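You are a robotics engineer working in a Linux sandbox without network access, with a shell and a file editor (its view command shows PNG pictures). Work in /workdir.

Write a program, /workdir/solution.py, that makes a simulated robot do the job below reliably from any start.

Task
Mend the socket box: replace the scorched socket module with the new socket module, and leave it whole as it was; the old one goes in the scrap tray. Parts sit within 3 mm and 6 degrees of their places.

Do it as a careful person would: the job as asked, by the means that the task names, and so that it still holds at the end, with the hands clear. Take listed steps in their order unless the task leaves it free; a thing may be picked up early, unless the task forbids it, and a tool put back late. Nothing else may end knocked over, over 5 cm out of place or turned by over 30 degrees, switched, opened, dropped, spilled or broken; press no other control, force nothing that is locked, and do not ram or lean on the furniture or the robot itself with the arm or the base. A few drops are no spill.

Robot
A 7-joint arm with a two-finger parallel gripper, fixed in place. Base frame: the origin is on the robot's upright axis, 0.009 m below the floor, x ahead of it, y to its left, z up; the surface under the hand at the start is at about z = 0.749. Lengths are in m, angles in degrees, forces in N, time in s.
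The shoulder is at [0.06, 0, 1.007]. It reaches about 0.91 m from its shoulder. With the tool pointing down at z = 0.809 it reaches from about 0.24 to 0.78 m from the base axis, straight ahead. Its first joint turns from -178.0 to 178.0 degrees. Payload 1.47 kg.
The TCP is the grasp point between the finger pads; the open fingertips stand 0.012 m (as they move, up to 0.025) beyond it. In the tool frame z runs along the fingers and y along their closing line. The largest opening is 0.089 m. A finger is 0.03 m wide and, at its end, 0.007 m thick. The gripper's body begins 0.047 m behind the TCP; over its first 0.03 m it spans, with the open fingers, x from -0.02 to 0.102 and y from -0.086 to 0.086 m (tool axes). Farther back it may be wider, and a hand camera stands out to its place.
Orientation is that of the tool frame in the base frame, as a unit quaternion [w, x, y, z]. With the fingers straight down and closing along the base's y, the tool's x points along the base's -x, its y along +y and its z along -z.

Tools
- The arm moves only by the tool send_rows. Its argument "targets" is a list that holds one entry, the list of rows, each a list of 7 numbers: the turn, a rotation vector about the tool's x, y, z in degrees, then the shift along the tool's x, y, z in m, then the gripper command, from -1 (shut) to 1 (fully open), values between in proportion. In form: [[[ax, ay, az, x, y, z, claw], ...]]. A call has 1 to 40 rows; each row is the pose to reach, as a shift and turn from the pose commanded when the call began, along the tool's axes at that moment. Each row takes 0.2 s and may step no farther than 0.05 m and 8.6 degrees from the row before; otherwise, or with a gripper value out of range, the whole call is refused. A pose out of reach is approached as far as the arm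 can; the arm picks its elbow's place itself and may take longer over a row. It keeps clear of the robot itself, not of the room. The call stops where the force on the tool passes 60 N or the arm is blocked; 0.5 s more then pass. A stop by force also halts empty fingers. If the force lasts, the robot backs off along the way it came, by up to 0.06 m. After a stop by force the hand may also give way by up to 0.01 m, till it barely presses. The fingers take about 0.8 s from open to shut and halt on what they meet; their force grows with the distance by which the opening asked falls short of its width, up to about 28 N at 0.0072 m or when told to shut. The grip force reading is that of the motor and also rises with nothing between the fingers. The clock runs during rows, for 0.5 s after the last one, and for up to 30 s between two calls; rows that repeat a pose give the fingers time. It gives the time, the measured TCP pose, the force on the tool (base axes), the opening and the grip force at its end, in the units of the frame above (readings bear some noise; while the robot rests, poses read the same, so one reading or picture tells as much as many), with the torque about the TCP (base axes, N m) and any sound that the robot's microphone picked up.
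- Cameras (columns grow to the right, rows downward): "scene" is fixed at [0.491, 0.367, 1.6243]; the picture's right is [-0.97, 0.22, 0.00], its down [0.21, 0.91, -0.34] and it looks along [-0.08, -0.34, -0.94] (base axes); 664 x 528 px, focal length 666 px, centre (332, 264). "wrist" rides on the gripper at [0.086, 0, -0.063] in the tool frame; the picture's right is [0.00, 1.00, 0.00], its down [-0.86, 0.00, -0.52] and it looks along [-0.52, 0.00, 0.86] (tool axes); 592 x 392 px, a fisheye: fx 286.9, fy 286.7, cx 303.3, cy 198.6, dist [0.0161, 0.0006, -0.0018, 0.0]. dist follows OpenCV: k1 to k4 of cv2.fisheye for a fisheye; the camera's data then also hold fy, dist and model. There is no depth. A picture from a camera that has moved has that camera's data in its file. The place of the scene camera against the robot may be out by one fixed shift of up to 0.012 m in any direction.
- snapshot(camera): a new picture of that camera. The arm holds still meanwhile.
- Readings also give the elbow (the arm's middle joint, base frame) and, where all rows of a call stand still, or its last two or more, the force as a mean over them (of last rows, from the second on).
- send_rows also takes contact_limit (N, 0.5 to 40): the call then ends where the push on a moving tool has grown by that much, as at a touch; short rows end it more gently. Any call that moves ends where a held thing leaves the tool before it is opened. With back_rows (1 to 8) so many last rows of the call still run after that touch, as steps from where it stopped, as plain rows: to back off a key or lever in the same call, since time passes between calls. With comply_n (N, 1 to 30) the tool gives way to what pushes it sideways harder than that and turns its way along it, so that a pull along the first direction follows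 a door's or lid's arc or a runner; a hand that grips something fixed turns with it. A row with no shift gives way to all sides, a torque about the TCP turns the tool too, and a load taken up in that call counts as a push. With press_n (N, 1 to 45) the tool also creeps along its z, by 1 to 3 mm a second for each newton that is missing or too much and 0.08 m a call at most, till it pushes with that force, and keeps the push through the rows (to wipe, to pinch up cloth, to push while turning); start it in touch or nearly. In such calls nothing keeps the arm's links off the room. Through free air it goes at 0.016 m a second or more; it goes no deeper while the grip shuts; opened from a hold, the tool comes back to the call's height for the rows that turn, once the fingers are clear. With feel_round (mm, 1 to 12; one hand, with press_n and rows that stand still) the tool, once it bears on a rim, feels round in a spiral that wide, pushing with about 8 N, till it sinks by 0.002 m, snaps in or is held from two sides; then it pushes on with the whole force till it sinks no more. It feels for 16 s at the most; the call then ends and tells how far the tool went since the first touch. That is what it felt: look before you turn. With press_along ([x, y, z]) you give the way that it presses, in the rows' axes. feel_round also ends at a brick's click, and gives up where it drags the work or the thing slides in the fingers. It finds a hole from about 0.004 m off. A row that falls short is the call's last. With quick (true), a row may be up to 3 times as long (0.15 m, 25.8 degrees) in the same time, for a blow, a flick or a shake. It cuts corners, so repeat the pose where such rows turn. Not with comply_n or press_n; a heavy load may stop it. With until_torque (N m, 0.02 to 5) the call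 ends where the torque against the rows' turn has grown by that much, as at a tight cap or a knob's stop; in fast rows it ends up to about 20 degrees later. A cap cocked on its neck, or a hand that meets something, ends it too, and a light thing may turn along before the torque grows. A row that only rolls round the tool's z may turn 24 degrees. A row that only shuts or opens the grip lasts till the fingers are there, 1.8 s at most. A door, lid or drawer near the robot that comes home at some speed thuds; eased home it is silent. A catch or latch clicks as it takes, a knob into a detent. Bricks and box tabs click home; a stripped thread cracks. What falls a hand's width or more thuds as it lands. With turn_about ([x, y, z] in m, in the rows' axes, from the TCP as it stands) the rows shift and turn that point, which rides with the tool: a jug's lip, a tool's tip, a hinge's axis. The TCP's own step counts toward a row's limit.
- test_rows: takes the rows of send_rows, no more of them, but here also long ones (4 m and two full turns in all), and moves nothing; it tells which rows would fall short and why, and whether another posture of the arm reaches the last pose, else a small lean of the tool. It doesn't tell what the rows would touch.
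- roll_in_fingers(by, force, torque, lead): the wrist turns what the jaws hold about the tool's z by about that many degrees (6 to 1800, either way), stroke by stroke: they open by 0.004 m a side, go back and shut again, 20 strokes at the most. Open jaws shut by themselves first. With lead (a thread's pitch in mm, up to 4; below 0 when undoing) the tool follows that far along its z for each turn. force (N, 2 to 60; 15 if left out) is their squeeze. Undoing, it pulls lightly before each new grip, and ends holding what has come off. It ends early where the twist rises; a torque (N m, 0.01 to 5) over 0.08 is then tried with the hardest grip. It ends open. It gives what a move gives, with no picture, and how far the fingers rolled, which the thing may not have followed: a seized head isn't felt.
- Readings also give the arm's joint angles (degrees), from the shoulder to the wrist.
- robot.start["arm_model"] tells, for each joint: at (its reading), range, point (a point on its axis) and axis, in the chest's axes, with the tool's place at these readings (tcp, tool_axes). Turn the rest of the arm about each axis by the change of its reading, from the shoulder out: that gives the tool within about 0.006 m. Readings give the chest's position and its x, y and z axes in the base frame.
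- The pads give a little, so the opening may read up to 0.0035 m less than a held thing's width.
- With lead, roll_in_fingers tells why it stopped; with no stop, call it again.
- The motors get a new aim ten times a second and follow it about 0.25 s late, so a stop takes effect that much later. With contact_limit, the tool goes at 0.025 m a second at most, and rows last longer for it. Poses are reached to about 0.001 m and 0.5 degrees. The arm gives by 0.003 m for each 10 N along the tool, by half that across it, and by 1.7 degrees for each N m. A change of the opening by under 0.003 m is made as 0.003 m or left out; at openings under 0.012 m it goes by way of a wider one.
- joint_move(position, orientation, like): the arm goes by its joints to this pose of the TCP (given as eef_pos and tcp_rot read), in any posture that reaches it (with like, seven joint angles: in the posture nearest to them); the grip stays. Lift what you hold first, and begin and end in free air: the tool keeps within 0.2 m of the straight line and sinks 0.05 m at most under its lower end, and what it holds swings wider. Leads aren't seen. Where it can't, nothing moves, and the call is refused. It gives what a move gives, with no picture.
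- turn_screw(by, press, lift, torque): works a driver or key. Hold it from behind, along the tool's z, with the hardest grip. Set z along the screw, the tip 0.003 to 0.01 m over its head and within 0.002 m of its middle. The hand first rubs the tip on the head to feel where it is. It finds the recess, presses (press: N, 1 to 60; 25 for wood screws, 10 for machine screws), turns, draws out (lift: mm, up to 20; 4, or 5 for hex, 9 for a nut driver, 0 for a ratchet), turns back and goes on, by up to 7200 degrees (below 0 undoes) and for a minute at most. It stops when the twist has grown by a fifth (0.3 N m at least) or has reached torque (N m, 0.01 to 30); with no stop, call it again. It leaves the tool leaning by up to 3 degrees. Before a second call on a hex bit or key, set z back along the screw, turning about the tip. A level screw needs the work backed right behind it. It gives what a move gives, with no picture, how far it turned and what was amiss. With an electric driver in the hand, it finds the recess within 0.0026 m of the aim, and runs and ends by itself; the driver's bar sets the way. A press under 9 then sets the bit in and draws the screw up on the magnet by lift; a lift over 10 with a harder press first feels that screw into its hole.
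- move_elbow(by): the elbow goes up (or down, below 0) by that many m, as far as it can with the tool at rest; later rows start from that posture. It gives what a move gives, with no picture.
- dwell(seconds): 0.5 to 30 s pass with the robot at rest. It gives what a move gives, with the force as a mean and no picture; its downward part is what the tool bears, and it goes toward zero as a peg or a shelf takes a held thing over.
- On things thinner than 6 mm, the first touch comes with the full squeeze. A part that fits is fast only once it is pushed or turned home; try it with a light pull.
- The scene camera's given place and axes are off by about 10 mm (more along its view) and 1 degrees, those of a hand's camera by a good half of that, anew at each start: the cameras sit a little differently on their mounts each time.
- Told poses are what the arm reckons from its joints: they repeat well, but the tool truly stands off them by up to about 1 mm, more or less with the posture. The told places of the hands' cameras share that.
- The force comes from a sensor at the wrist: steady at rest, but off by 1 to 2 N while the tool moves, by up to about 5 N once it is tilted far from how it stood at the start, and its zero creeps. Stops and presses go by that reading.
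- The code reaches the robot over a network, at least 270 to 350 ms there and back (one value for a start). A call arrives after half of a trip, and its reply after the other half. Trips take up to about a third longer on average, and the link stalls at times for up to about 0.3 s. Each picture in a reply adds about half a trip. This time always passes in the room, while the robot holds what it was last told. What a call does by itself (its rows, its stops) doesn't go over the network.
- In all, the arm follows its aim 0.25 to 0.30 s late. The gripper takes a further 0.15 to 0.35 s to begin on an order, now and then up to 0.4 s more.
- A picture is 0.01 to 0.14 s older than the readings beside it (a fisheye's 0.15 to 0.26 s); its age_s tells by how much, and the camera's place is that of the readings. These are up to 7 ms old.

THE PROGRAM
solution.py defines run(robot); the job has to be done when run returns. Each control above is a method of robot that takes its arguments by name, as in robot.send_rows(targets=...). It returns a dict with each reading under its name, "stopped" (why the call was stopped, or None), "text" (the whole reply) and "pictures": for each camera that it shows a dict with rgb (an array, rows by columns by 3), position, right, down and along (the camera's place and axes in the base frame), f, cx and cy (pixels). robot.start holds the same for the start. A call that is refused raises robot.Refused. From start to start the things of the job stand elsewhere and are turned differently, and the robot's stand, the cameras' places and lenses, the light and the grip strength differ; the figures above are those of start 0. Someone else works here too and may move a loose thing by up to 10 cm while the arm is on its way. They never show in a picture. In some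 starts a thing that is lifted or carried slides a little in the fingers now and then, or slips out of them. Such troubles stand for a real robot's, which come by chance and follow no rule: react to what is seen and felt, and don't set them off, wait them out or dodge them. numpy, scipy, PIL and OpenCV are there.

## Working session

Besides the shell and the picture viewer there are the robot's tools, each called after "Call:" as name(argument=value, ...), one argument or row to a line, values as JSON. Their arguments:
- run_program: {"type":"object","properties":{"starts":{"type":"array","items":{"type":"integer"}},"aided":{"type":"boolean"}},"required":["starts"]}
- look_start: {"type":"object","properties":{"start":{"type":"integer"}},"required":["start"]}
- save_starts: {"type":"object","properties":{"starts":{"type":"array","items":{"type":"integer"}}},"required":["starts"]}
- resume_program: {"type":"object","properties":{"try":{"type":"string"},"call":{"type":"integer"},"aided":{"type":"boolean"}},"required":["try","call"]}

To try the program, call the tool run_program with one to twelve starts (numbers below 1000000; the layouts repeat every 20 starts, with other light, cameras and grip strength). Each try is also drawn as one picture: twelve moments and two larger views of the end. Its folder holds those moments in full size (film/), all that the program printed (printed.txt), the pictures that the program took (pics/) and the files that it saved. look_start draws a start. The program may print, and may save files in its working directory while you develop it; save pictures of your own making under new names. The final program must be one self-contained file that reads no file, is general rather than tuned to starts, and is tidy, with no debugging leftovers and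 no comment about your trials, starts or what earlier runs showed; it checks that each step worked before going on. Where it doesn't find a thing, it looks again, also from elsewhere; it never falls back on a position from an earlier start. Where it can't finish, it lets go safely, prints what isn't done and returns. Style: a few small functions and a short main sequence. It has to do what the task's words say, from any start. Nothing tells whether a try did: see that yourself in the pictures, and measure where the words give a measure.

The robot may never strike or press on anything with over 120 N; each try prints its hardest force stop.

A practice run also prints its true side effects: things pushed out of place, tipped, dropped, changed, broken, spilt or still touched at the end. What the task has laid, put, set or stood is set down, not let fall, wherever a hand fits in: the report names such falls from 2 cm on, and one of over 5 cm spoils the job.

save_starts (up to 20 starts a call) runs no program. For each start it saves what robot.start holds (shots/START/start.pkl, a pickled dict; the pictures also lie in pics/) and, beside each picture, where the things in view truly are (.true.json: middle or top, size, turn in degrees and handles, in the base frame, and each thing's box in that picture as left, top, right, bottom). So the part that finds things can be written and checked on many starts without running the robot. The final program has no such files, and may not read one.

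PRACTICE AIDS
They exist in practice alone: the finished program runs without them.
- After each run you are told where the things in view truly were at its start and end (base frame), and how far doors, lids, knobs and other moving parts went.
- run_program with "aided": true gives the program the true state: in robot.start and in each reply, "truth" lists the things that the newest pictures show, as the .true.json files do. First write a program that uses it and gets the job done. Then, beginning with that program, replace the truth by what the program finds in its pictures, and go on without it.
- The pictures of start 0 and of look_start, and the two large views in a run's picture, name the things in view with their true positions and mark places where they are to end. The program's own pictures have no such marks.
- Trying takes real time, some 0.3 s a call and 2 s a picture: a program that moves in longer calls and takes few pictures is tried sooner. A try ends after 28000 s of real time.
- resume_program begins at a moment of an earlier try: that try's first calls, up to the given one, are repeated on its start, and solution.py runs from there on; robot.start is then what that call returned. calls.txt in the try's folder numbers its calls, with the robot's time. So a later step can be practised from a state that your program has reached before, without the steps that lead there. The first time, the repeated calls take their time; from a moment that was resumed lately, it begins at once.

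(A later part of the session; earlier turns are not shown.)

View /workdir/v/sc0.png

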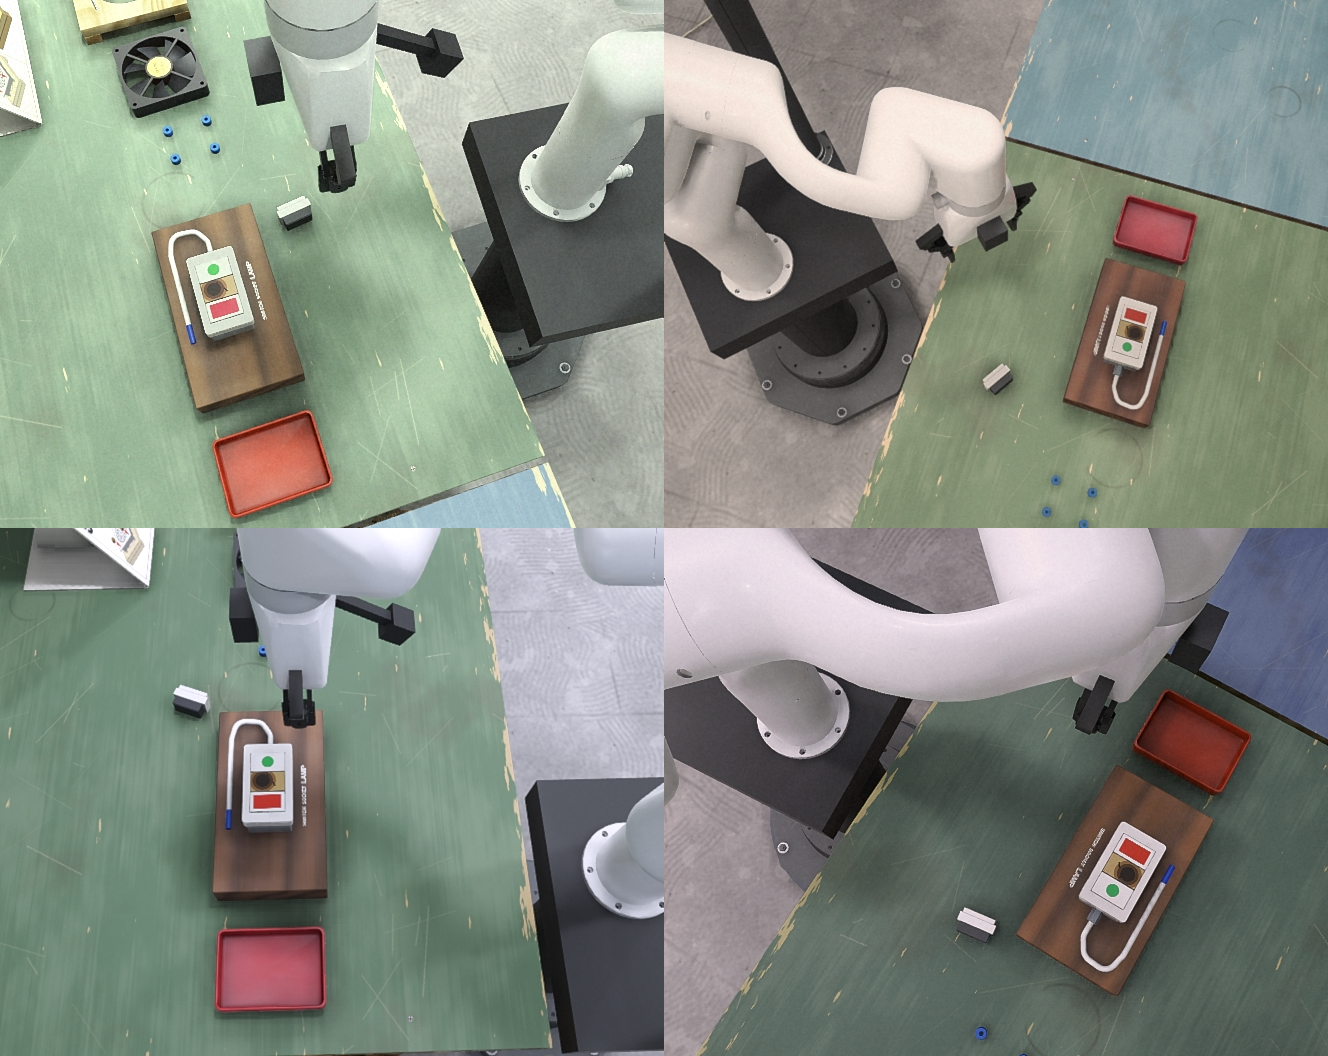

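```bash
cd /workdir; python3 -c "
from PIL import Image
im=Image.new('RGB',(498*4,396*4))
for i in range(16):
    im.paste(Image.open(f'/workdir/shots/{4+i}/pics/000_scene.png').resize((498,396),Image.LANCZOS),(498*(i%4),396*(i//4)))
im.save(f'/workdir/v/scall.jpg',quality=90)
im=Image.new('RGB',(592*3,392*3))
for i in range(9):
    im.paste(Image.open(f'/workdir/shots/{[1,2,3,4,6,9,12,13,16][i]}/pics/000_wrist.png'),(592*(i%3),392*(i//3)))
im.save(f'/workdir/v/wrall.jpg',quality=92)
"
```

```text
(no output)
```

View /workdir/v/scall.jpg

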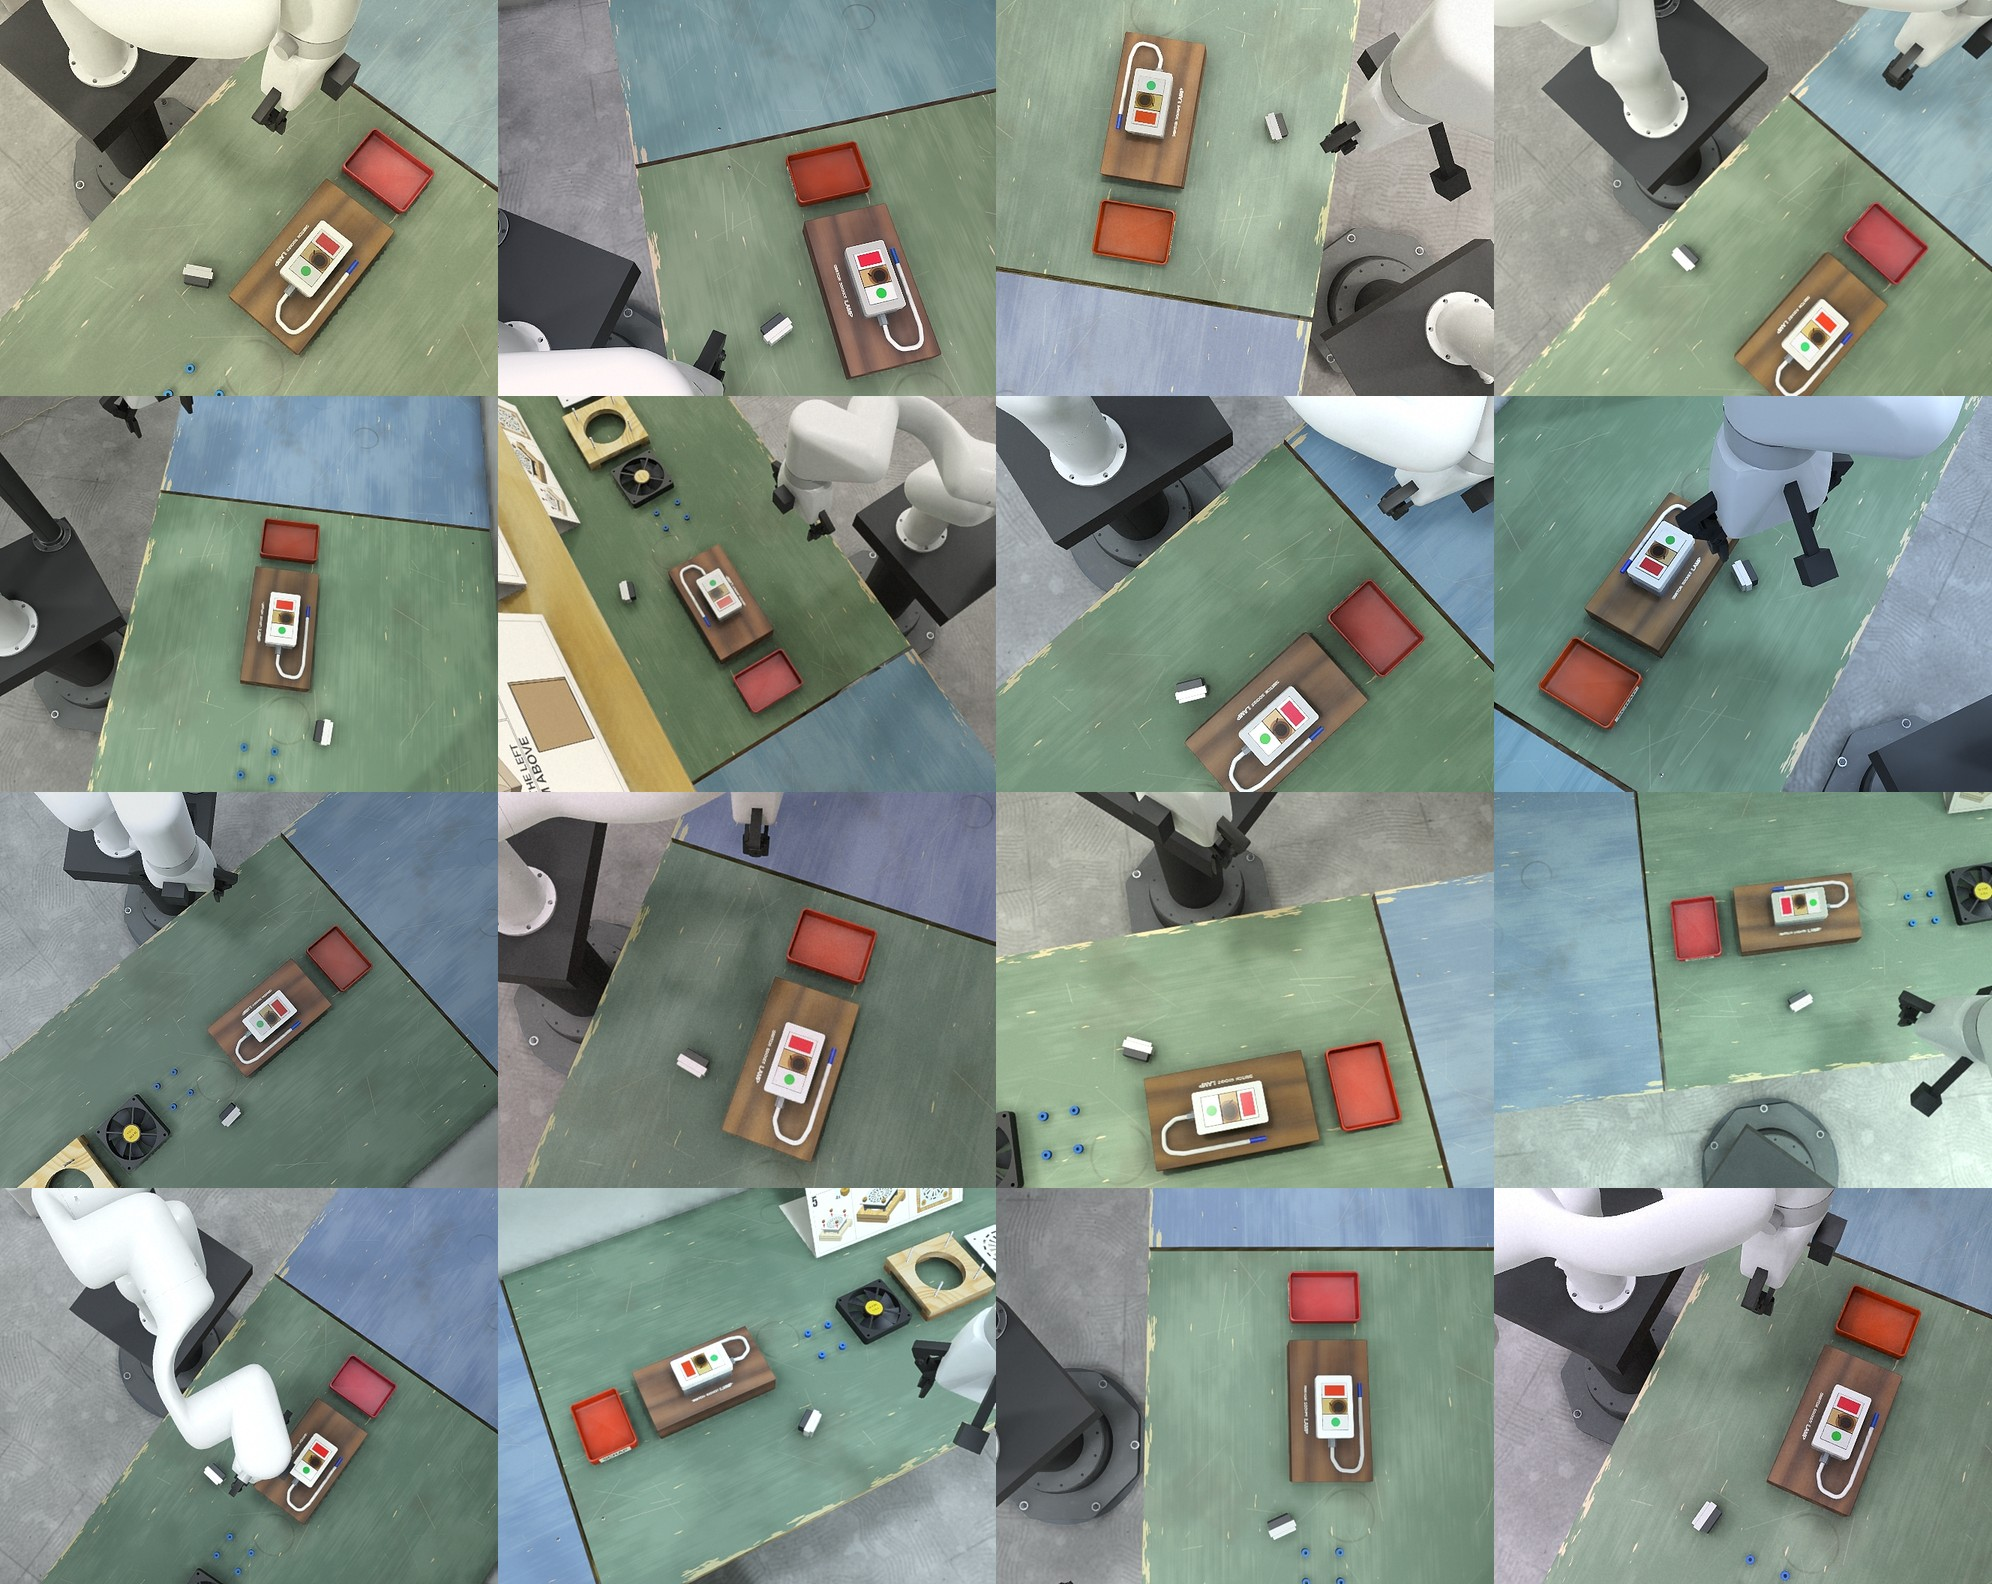

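View /workdir/v/wrall.jpg

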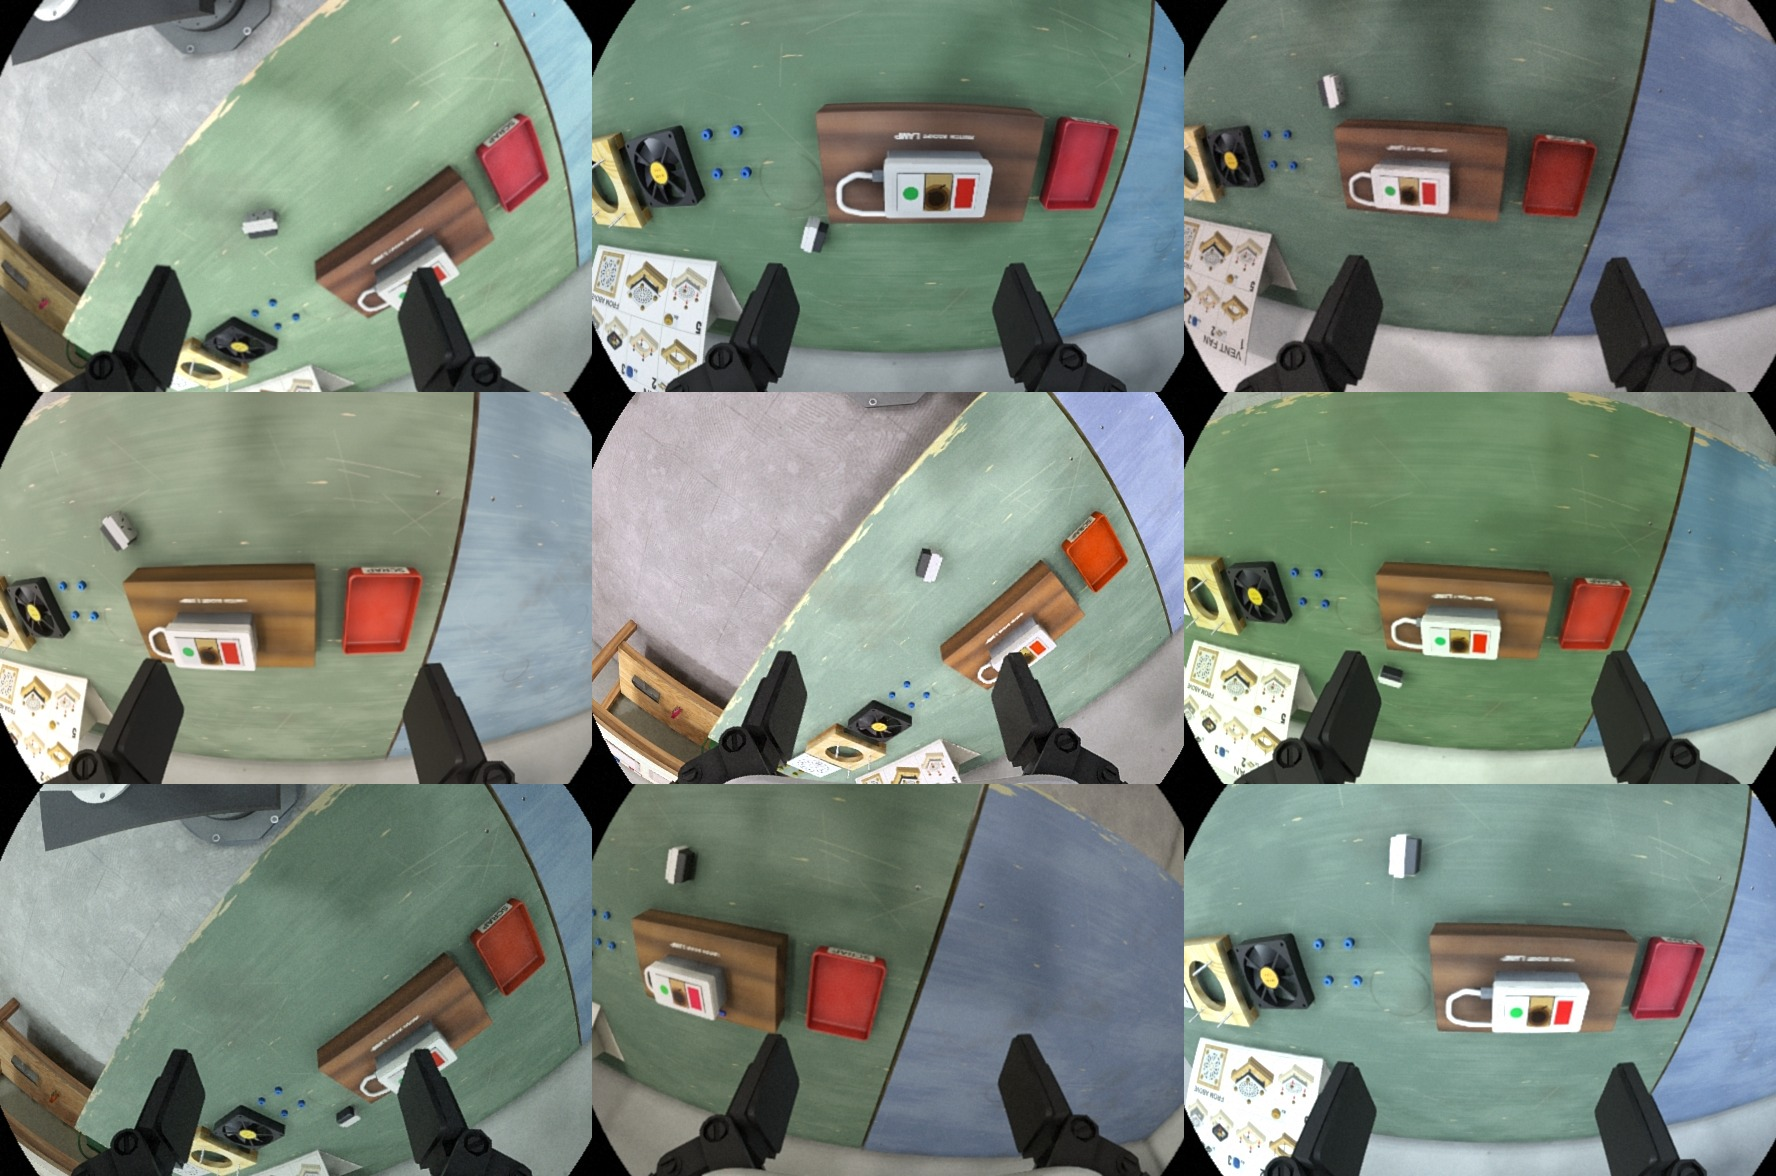

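```bash
mkdir -p /workdir/dev; cd /workdir; cat > dev/lib0.py <<'EOF'
import pickle
import numpy as np
import cv2
from scipy.spatial.transform import Rotation as Rot

UP = np.array([0., 0., 1.])

def heading(deg):
    a = np.radians(deg)
    return np.array([np.cos(a), np.sin(a), 0.])

def tool_frame(yaw, pitch=0.):
    """fingers down, camera behind (opposite heading yaw); pitch>0: fingers point along heading"""
    h = heading(yaw)
    y = np.cross(UP, h)
    p = np.radians(pitch)
    z = -UP * np.cos(p) + h * np.sin(p)
    return np.column_stack([np.cross(y, z), y, z])

class Arm:
    def __init__(self, robot):
        self.robot = robot
        self.claw = 1.0
        self.shots = []
        self.take(robot.start)
    def take(self, r):
        self.r = r
        self.pos = np.array(r['eef_pos'])
        w, x, y, z = r['tcp_rot']
        self.R = Rot.from_quat([x, y, z, w]).as_matrix()
        return r
    def log(self, tag=''):
        r = self.r
        print(tag, 't', r['clock'], 'pos', r['eef_pos'], 'q', r['tcp_rot'], 'F', r['wrist_force'], 'M', r['moment'], 'w', r['width'], r['grip_force'], 'stop', r['stopped'], {k: v for k, v in r.items() if k not in ('clock','eef_pos','tcp_rot','wrist_force','moment','width','grip_force','stopped','text','pictures','truth','elbow','chest position','chest axes','arm_model')})
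    def rows(self, rows, **kw):
        return self.take(self.robot.send_rows(targets=[[[float(v) for v in r] for r in rows]], **kw))
    def move(self, pos=None, R=None, claw=None, step=0.03, turn=7., hold=0, **kw):
        pos = self.pos if pos is None else np.array(pos, float)
        R = self.R if R is None else R
        if claw is not None: self.claw = claw
        d = self.R.T @ (pos - self.pos)
        rv = Rot.from_matrix(self.R.T @ R).as_rotvec(degrees=True)
        n = int(max(1, np.ceil(np.linalg.norm(d) / step), np.ceil(np.linalg.norm(rv) / turn)))
        n = min(n, 40 - hold)
        rows = [[*(rv * k / n), *(d * k / n), self.claw] for k in range(1, n + 1)]
        return self.rows(rows + rows[-1:] * hold, **kw)
    def grip(self, claw, n=3):
        self.claw = claw
        return self.rows([[0, 0, 0, 0, 0, 0, claw]] * n)
    def snap(self, tag, cam='wrist'):
        r = self.robot.snapshot(camera=cam)
        p = dict(r['pictures'][cam]); p['tag'] = tag; p['truth'] = r.get('truth'); p['tcp'] = self.pos; p['R'] = self.R; p['width'] = self.r['width']
        self.shots.append(p)
        pickle.dump(self.shots, open('shots.pkl', 'wb'))
        self.snapr = r
        return p

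def truth(r):
    t = r['truth']
    if isinstance(t, dict): t = t.get('things', t)
    return {x['name']: x for x in t}
EOF
cat dev/lib0.py > solution.py; cat >> solution.py <<'EOF'

def run(robot):
    a = Arm(robot)
    print(robot.start['truth'])
    T = truth(robot.start)
    c = np.array(T['cover frame']['centre']); yaw = T['cover frame']['yaw'] + 90
    m = np.array(T['new socket module']['centre'])
    r = a.move(c + [0, 0, 0.10], tool_frame(yaw)); print(r['text']); print(r.keys(), r['pictures'].keys())
    a.snap('box10'); print(a.snapr['text']); print(a.snapr.keys())
    a.move(c + [0, 0, 0.04], tool_frame(yaw)); a.log(); a.snap('box4')
    a.move(c + [0, 0, 0.05] + 0.04 * heading(yaw), tool_frame(yaw, -20)); a.log(); a.snap('boxtop')
    a.move(c + [0, 0, 0.04] - 0.0 * heading(yaw), tool_frame(yaw, 30)); a.log(); a.snap('boxside')
    a.move(c + [0, 0, 0.04], tool_frame(yaw - 80, 25)); a.log(); a.snap('boxend')
    a.move(c + [0, 0, 0.1], tool_frame(yaw))
    a.move(m + [0, 0, 0.15], tool_frame(yaw))
    for y in (14, 104, -76, -30):
        a.move(m + [0, 0, 0.04], tool_frame(y)); a.log(); a.snap('mod%d' % y)
    a.move(m + [0, 0, 0.15], tool_frame(yaw))
EOF
```

```text
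(no output)
```

Call:
run_program(
  starts=[0],
  aided=true,
)

```text
start 0: the program ran to its end; ended at 34 s after 21 calls; force stops 0; side effects: none; picture: runs/003_start0/film.png
truly, at the start (base frame, m): switch module middle [0.568, 0.113, 0.825], turned -84.0 degrees; new socket module middle [0.455, -0.028, 0.762], turned 104.0 degrees; lamp module middle [0.573, 0.061, 0.825], turned -84.0 degrees; cover frame middle [0.571, 0.087, 0.831], turned -84.0 degrees; scorched socket module middle [0.571, 0.087, 0.825], turned -84.0 degrees; mod scrap top [0.55, 0.299, 0.753], turned -84.0 degrees; socket block middle [0.571, 0.087, 0.786], turned -84.0 degrees; rubber damper middle [0.55, -0.163, 0.754], turned 96.0 degrees; scrap tray middle [0.55, 0.299, 0.762], turned -84.0 degrees
truly, at the end (base frame, m): switch module middle [0.568, 0.113, 0.825], turned -84.0 degrees; new socket module middle [0.455, -0.028, 0.762], turned 104.0 degrees; lamp module middle [0.573, 0.061, 0.825], turned -84.0 degrees; cover frame middle [0.571, 0.087, 0.831], turned -84.0 degrees; scorched socket module middle [0.571, 0.087, 0.825], turned -84.0 degrees; mod scrap top [0.55, 0.299, 0.753], turned -84.0 degrees; socket block middle [0.571, 0.087, 0.786], turned -84.0 degrees; rubber damper middle [0.55, -0.163, 0.754], turned 96.0 degrees; rubber damper middle [0.609, -0.157, 0.754], turned 96.0 degrees; rubber damper middle [0.555, -0.213, 0.754], turned 96.0 degrees; rubber damper middle [0.614, -0.207, 0.754], turned 96.0 degrees; square fan middle [0.609, -0.311, 0.762], turned -81.0 degrees; scrap tray middle [0.55, 0.299, 0.762], turned -84.0 degrees
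', 'tcp_rot', 'wrist_force', 'moment', 'width', 'grip_force', 'joint angles', 'elbow', "joints allow a turn about the tool's z of", 'chest position', 'chest axes', 'truth', 'pictures']) dict_keys([])
taken
dict_keys(['stopped', 'text', 'taken', 'truth', 'pictures'])
 t 4.4 pos [0.5709, 0.0878, 0.8704] q [-0.001, -0.055, 0.998, 0.0] F [-0.3, 0.0, 0.0] M [-0.01, -0.04, -0.01] w 0.0888 0.2 stop None {'joint angles': [127.5, -40.3, -106.7, 111.1, -43.8, 63.4, -147.0], "joints allow a turn about the tool's z of": [340.0, -40.0]}
 t 6.5 pos [0.6111, 0.0909, 0.882] q [-0.17, -0.05, 0.984, -0.007] F [0.0, -0.4, -0.3] M [0.03, -0.03, -0.02] w 0.0888 0.1 stop None {'joint angles': [153.3, -55.0, -118.8, 72.1, -38.5, 96.1, -154.6], "joints allow a turn about the tool's z of": [340.0, -20.0]}
 t 9.4 pos [0.5702, 0.0859, 0.871] q [0.257, -0.053, 0.965, 0.013] F [0.0, -0.2, -0.1] M [0.03, 0.06, 0.01] w 0.0888 0.1 stop None {'joint angles': [113.4, -21.7, -107.8, 135.4, -69.8, 18.0, -123.4], "joints allow a turn about the tool's z of": [330.0, -50.0]}
 t 13.2 pos [0.5709, 0.0877, 0.8709] q [0.174, 0.588, 0.779, -0.13] F [-0.5, 0.1, 0.2] M [0.02, -0.07, 0.02] w 0.0888 0.1 stop None {'joint angles': [150.0, -28.1, -123.9, 111.6, -53.1, 67.9, -54.2], "joints allow a turn about the tool's z of": [230.0, -130.0]}
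 t 20.9 pos [0.4542, -0.028, 0.8015] q [-0.003, -0.124, 0.992, -0.001] F [-1.0, -0.4, 0.3] M [0.07, -0.15, 0.01] w 0.0888 0.0 stop None {'joint angles': [91.1, -42.0, -95.3, 139.3, -56.5, 53.3, -157.8], "joints allow a turn about the tool's z of": [360.0, -20.0]}
 t 23.2 pos [0.455, -0.0292, 0.8021] q [-0.001, -0.373, 0.928, 0.002] F [-0.2, -0.5, 0.1] M [0.07, -0.04, -0.01] w 0.0888 0.1 stop None {'joint angles': [91.7, -88.3, -83.5, 136.5, -83.9, 93.2, -175.3], 'out of reach, approached as far as the arm can': 'row 5 (row 5: joint 7 at its end (1 is at the shoulder); short by 0.0 m and 5.0 degrees)', "joints allow a turn about the tool's z of": [360.0, 0.0]}
 t 28.1 pos [0.4551, -0.0279, 0.8017] q [0.0, 0.615, 0.789, -0.001] F [-0.2, -0.1, 0.0] M [0.01, -0.01, -0.01] w 0.0888 0.1 stop None {'joint angles': [91.3, -82.6, -85.1, 136.7, -81.4, 88.1, -55.9], "joints allow a turn about the tool's z of": [270.0, -120.0]}
 t 30.9 pos [0.455, -0.028, 0.8017] q [0.0, 0.259, 0.966, 0.0] F [-0.1, -0.2, 0.1] M [0.03, -0.01, 0.0] w 0.0888 0.1 stop None {'joint angles': [91.4, -85.0, -84.5, 136.7, -82.5, 90.1, -101.6], "joints allow a turn about the tool's z of": [280.0, -70.0]}
```

```bash
cd /workdir; ls runs/003_start0 runs/003_start0/pics; head -c 3500 runs/003_start0/printed.txt; cat runs/003_start0/calls.txt | head -8 | cut -c1-250
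cat > dev/mont.py <<'EOF'
import sys, pickle, numpy as np, cv2
# usage: mont.py shots.pkl out.png cols scale [idx,...] [x0,y0,x1,y1]
S = pickle.load(open(sys.argv[1], 'rb')); cols = int(sys.argv[3]); sc = float(sys.argv[4])
idx = [int(i) for i in sys.argv[5].split(',')] if len(sys.argv) > 5 and sys.argv[5] != 'all' else range(len(S))
crop = [int(i) for i in sys.argv[6].split(',')] if len(sys.argv) > 6 else None
ims = []
for i in idx:
    im = np.ascontiguousarray(S[i]['rgb'][..., ::-1])
    if im.shape[:2] != (392, 592): im = cv2.resize(im, (592, 392))
    if crop: im = im[crop[1]:crop[3], crop[0]:crop[2]]
    im = cv2.resize(im, None, fx=sc, fy=sc, interpolation=cv2.INTER_CUBIC if sc > 1 else cv2.INTER_AREA)
    cv2.putText(im, f"{i} {S[i].get('tag','')}", (5, 18), 0, 0.6, (0, 255, 255), 1)
    ims.append(im)
while len(ims) % cols: ims.append(ims[0] * 0)
cv2.imwrite(sys.argv[2], np.vstack([np.hstack(ims[i:i + cols]) for i in range(0, len(ims), cols)]))
EOF
python3 dev/mont.py runs/003_start0/shots.pkl v/a.png 2 2.5 1,2,3,4 130,70,480,330;python3 dev/mont.py runs/003_start0/shots.pkl v/b.png 2 3.5 5,6,7,8 210,160,400,320
```

```text
runs/003_start0:
calls.txt
film
film.png
pics
printed.txt
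shots.pkl
solution.py

runs/003_start0/pics:
000_scene.json
000_scene.png
000_wrist.json
000_wrist.png
002_wrist.json
002_wrist.png
004_wrist.json
004_wrist.png
007_wrist.json
007_wrist.png
009_wrist.json
009_wrist.png
012_wrist.json
012_wrist.png
017_wrist.json
017_wrist.png
019_wrist.json
019_wrist.png
022_wrist.json
022_wrist.png
024_wrist.json
024_wrist.png
[{'name': 'switch module', 'centre': [0.568, 0.113, 0.825], 'size': [0.025, 0.048, 0.03], 'yaw': -84.0, 'tilt': 0, 'foot_top_z': [0.81, 0.84]}, {'name': 'new socket module', 'centre': [0.455, -0.028, 0.762], 'size': [0.025, 0.048, 0.03], 'yaw': 104.0, 'tilt': 90, 'foot_top_z': [0.749, 0.775]}, {'name': 'lamp module', 'centre': [0.573, 0.061, 0.825], 'size': [0.025, 0.048, 0.03], 'yaw': -84.0, 'tilt': 0, 'foot_top_z': [0.81, 0.84]}, {'name': 'cover frame', 'centre': [0.571, 0.087, 0.831], 'size': [0.104, 0.06, 0.015], 'yaw': -84.0, 'tilt': 0, 'foot_top_z': [0.823, 0.838]}, {'name': 'scorched socket module', 'centre': [0.571, 0.087, 0.825], 'size': [0.025, 0.048, 0.03], 'yaw': -84.0, 'tilt': 0, 'foot_top_z': [0.81, 0.84]}, {'name': 'mod scrap', 'top': [0.55, 0.299, 0.753], 'size': [0.089, 0.124], 'yaw': -84.0}, {'name': 'socket block', 'centre': [0.571, 0.087, 0.786], 'size': [0.25, 0.14, 0.074], 'yaw': -84.0, 'tilt': 0, 'foot_top_z': [0.749, 0.823]}, {'name': 'rubber damper', 'centre': [0.55, -0.163, 0.754], 'size': [0.014, 0.014, 0.01], 'yaw': 96.0, 'tilt': 0, 'foot_top_z': [0.749, 0.759]}, {'name': 'scrap tray', 'centre': [0.55, 0.299, 0.762], 'size': [0.095, 0.13, 0.025], 'yaw': -84.0, 'tilt': 0, 'foot_top_z': [0.749, 0.774]}]
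clock: 2.5
eef_pos: [0.571, 0.0864, 0.9308]
tcp_rot: [-0.002, -0.051, 0.999, 0.0]
wrist_force: [0.0, -0.3, 0.2]
moment: [0.04, -0.01, -0.01]
width: 0.0888
grip_force: 0.0
joint angles: [124.4, -36.0, -101.0, 107.0, -37.8, 70.0, -150.1]
elbow: [0.2041, -0.1201, 1.2379]
joints allow a turn about the tool's z of: [350.0, -40.0]
chest position: [-0.0001, 0.0001, 1.0071]
chest axes: [[1.0, 0.0, 0.0], [0.0, 1.0, 0.0], [0.0, 0.0, 1.0]]
dict_keys(['stopped', 'text', 'clock', 'eef_pos', 'tcp_rot', 'wrist_force', 'moment', 'width', 'grip_force', 'joint angles', 'elbow', "joints allow a turn about the tool's z of", 'chest position', 'chest axes', 'truth', 'pictures']) dict_keys([])
taken
dict_keys(['stopped', 'text', 'taken', 'truth', 'pictures'])
 t 4.4 pos [0.5709, 0.0878, 0.8704] q [-0.001, -0.055, 0.998, 0.0] F [-0.3, 0.0, 0.0] M [-0.01, -0.04, -0.01] w 0.0888 0.2 stop None {'joint angles': [127.5, -40.3, -106.7, 111.1, -43.8, 63.4, -147.0], "joints allow a turn about the tool's z of": [340.0, -40.0]}
 t 6.5 pos [0.6111, 0.0909, 0.882] q [-0.17, -0.05, 0.984, -0.007] F [0.0, -0.4, -0.3] M [0.03, -0.03, -0.02] w 0.0888 0.1 stop None {'joint angles': [153.3, -55.0, -118.8, 72.1, -38.5, 96.1, -154.6], "joints allow a turn about the tool's z of": [340.0, -20.0]}
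 t 9.4 pos [0.5702, 0.0859, 0.871] q [0.257, -0.053, 0.965, 0.013] F [0.0, -0.2, -0.1] M [0.03, 0.06, 0.01] w 0.0888 0.1 stop None {'joint angles': [113.4, -21.7, -107.8, 135.4, -69.8, 18.0, -123.4], "joints allow a turn about the tool's z of": [330.0, -50.0]}
 t 13.2 pos [0.5709, 0.0877, 0.8709] q [0.174, 0.588, 0.779, -0.13] F [-0.5, 0.1, 0.2] M [0.02, -0.07, 0.02] w 0.0888 0.1 stop None {'joint angles': [150.0, -28.1, -123.9, 111.6, -53.1, 67.9, -54.2], "joints allow a turn about the tool's z of": [230.0, -130.0]}
 t 20.9 pos [0.4542, -0.028, 0.8015] q [-0.003, -0.124, 0.992, -0.001] F [-1.0, -0.4, 0.3] M [0.07, -0.15, 0.01] w 0.0888 0.0 stop None {'joint angles': [91.1, -42.0, -95.3, 139.3, -56.5, 53.3, -157.8], "joints allow a turn about the tool's z of": [360.0, -20.0]}
 t 23.2 pos [0.455, -0.0292, 0.8021] q [-0.001, -0.373, 0.928, 0.002] F [-0.2, -0.5, 0.1] M [0.07, -0.04, -0.01] w 0.0888 0.1 stop None {'joint angles': [91.7, -88.3, -83.5, 136.5, -83.9, 93.21 2.5 s send_rows
2 2.8 s snapshot
3 4.4 s send_rows
4 4.7 s snapshot
5 6.5 s send_rows
6 6.8 s snapshot
7 9.4 s send_rows
8 9.7 s snapshot
```

View /workdir/v/a.png

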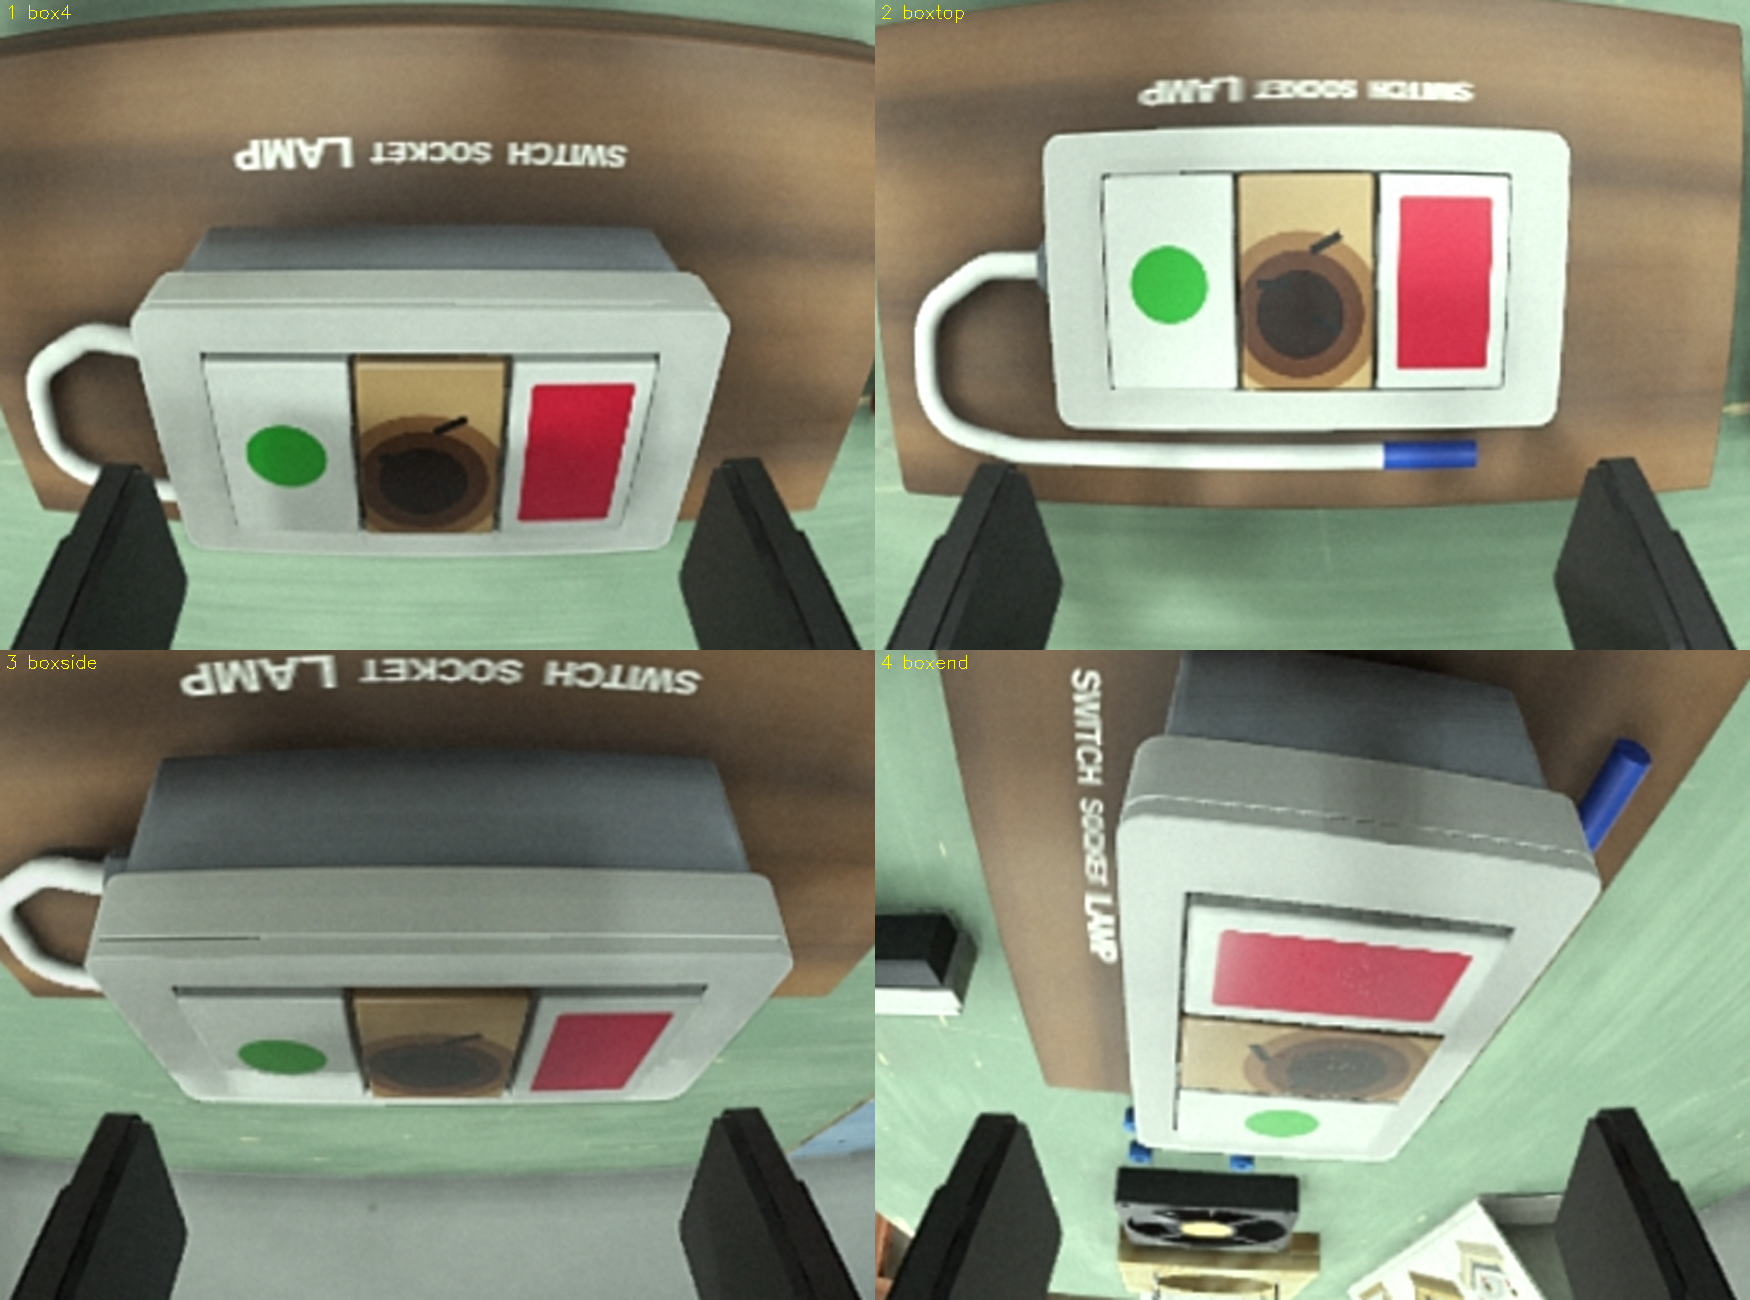

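View /workdir/v/b.png

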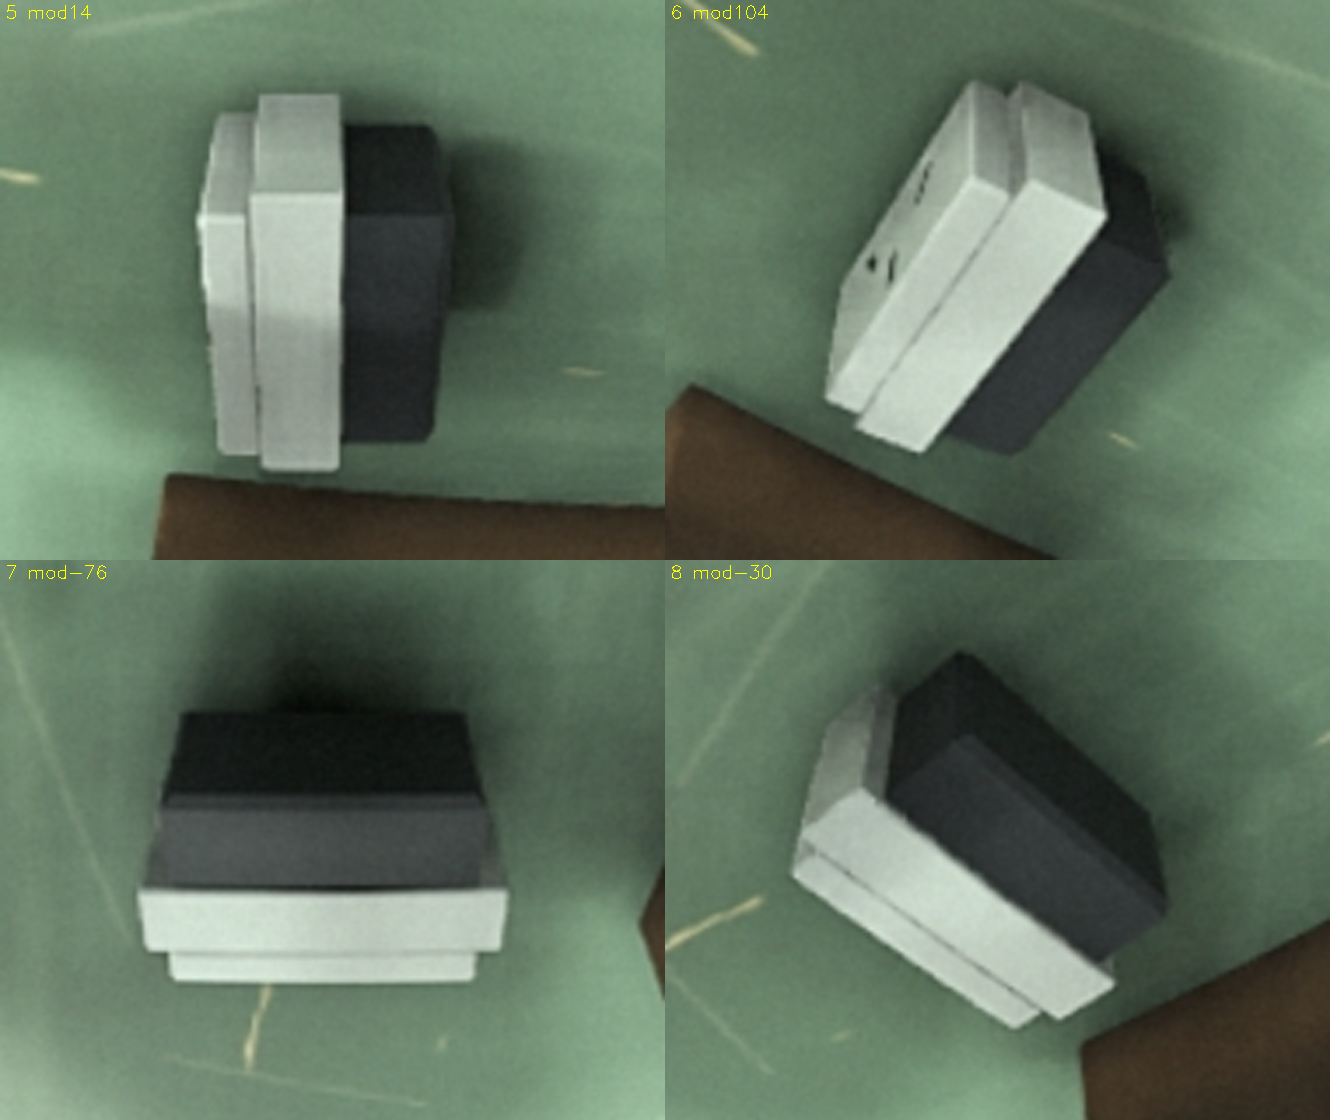

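```bash
cd /workdir; cat >> dev/lib0.py <<'EOF'

def claw_for(w):
    return float(np.clip(2 * w / 0.0888 - 1, -1, 1))

def tip_reach(w):
    y = 0.035465 - (0.0888 - w) / 2
    return 0.012 + np.sqrt(0.055 ** 2 - y ** 2) - 0.04204

def tr(a, *names):
    T = truth(a.snapr)
    for n in names:
        t = T.get(n)
        print('   TRUE', n, t and (t['centre'], t['yaw'], t['tilt'], t['foot_top_z']))
EOF
cat dev/lib0.py > solution.py; cat >> solution.py <<'EOF'

def run(robot):
    a = Arm(robot)
    T = truth(robot.start)
    c = np.array(T['cover frame']['centre']); yaw = T['cover frame']['yaw']
    table, top = T['socket block']['foot_top_z']
    c[2] = top
    R = tool_frame(yaw)
    a.move(c + [0, 0, 0.10], R); a.move(c + [0, 0, 0.06], R); a.log('above'); a.snap('above')
    a.move(c + [0, 0, tip_reach(.06) - 0.001], R, step=0.01); a.log('down'); a.snap('down')
    a.grip(-1); a.log('grip'); a.snap('grip')
    for k in range(8):
        a.rows([[0, 0, 0, 0, 0, -0.002, -1]]); a.log('pull')
    a.move(c + [0, 0, 0.06], R, step=0.01); a.log('up'); a.snap('up'); tr(a, 'cover frame', 'scorched socket module', 'socket block')
    park = c + 0.15 * heading(yaw - 90) - 0.08 * heading(yaw)
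    a.move(park + [0, 0, 0.06], R)
    park[2] = table
    a.move(park + [0, 0, 0.035], R)
    a.move(park + [0, 0, 0.015], R, step=0.002, contact_limit=3); a.log('set'); print(a.r['text'])
    a.grip(1); a.log('open')
    a.move(park + [0, 0, 0.06], R); a.snap('parked'); tr(a, 'cover frame')
    a.move(park + [0, 0, 0.14], R)
    a.move(c + [0, 0, 0.05], R); a.snap('open box')
    a.move(c + [0, 0, 0.05] + 0.04 * heading(yaw), tool_frame(yaw, -20)); a.snap('open top')
    a.move(c + [0, 0, 0.05], tool_frame(yaw + 80, 25)); a.snap('open side')
    a.move(c + [0, 0, 0.06], R, claw=claw_for(0.06)); a.log()
    a.move(c + [0, 0, 0.026], R, step=0.005, contact_limit=3); a.log(); a.snap('round old')
EOF
```

```text
(no output)
```

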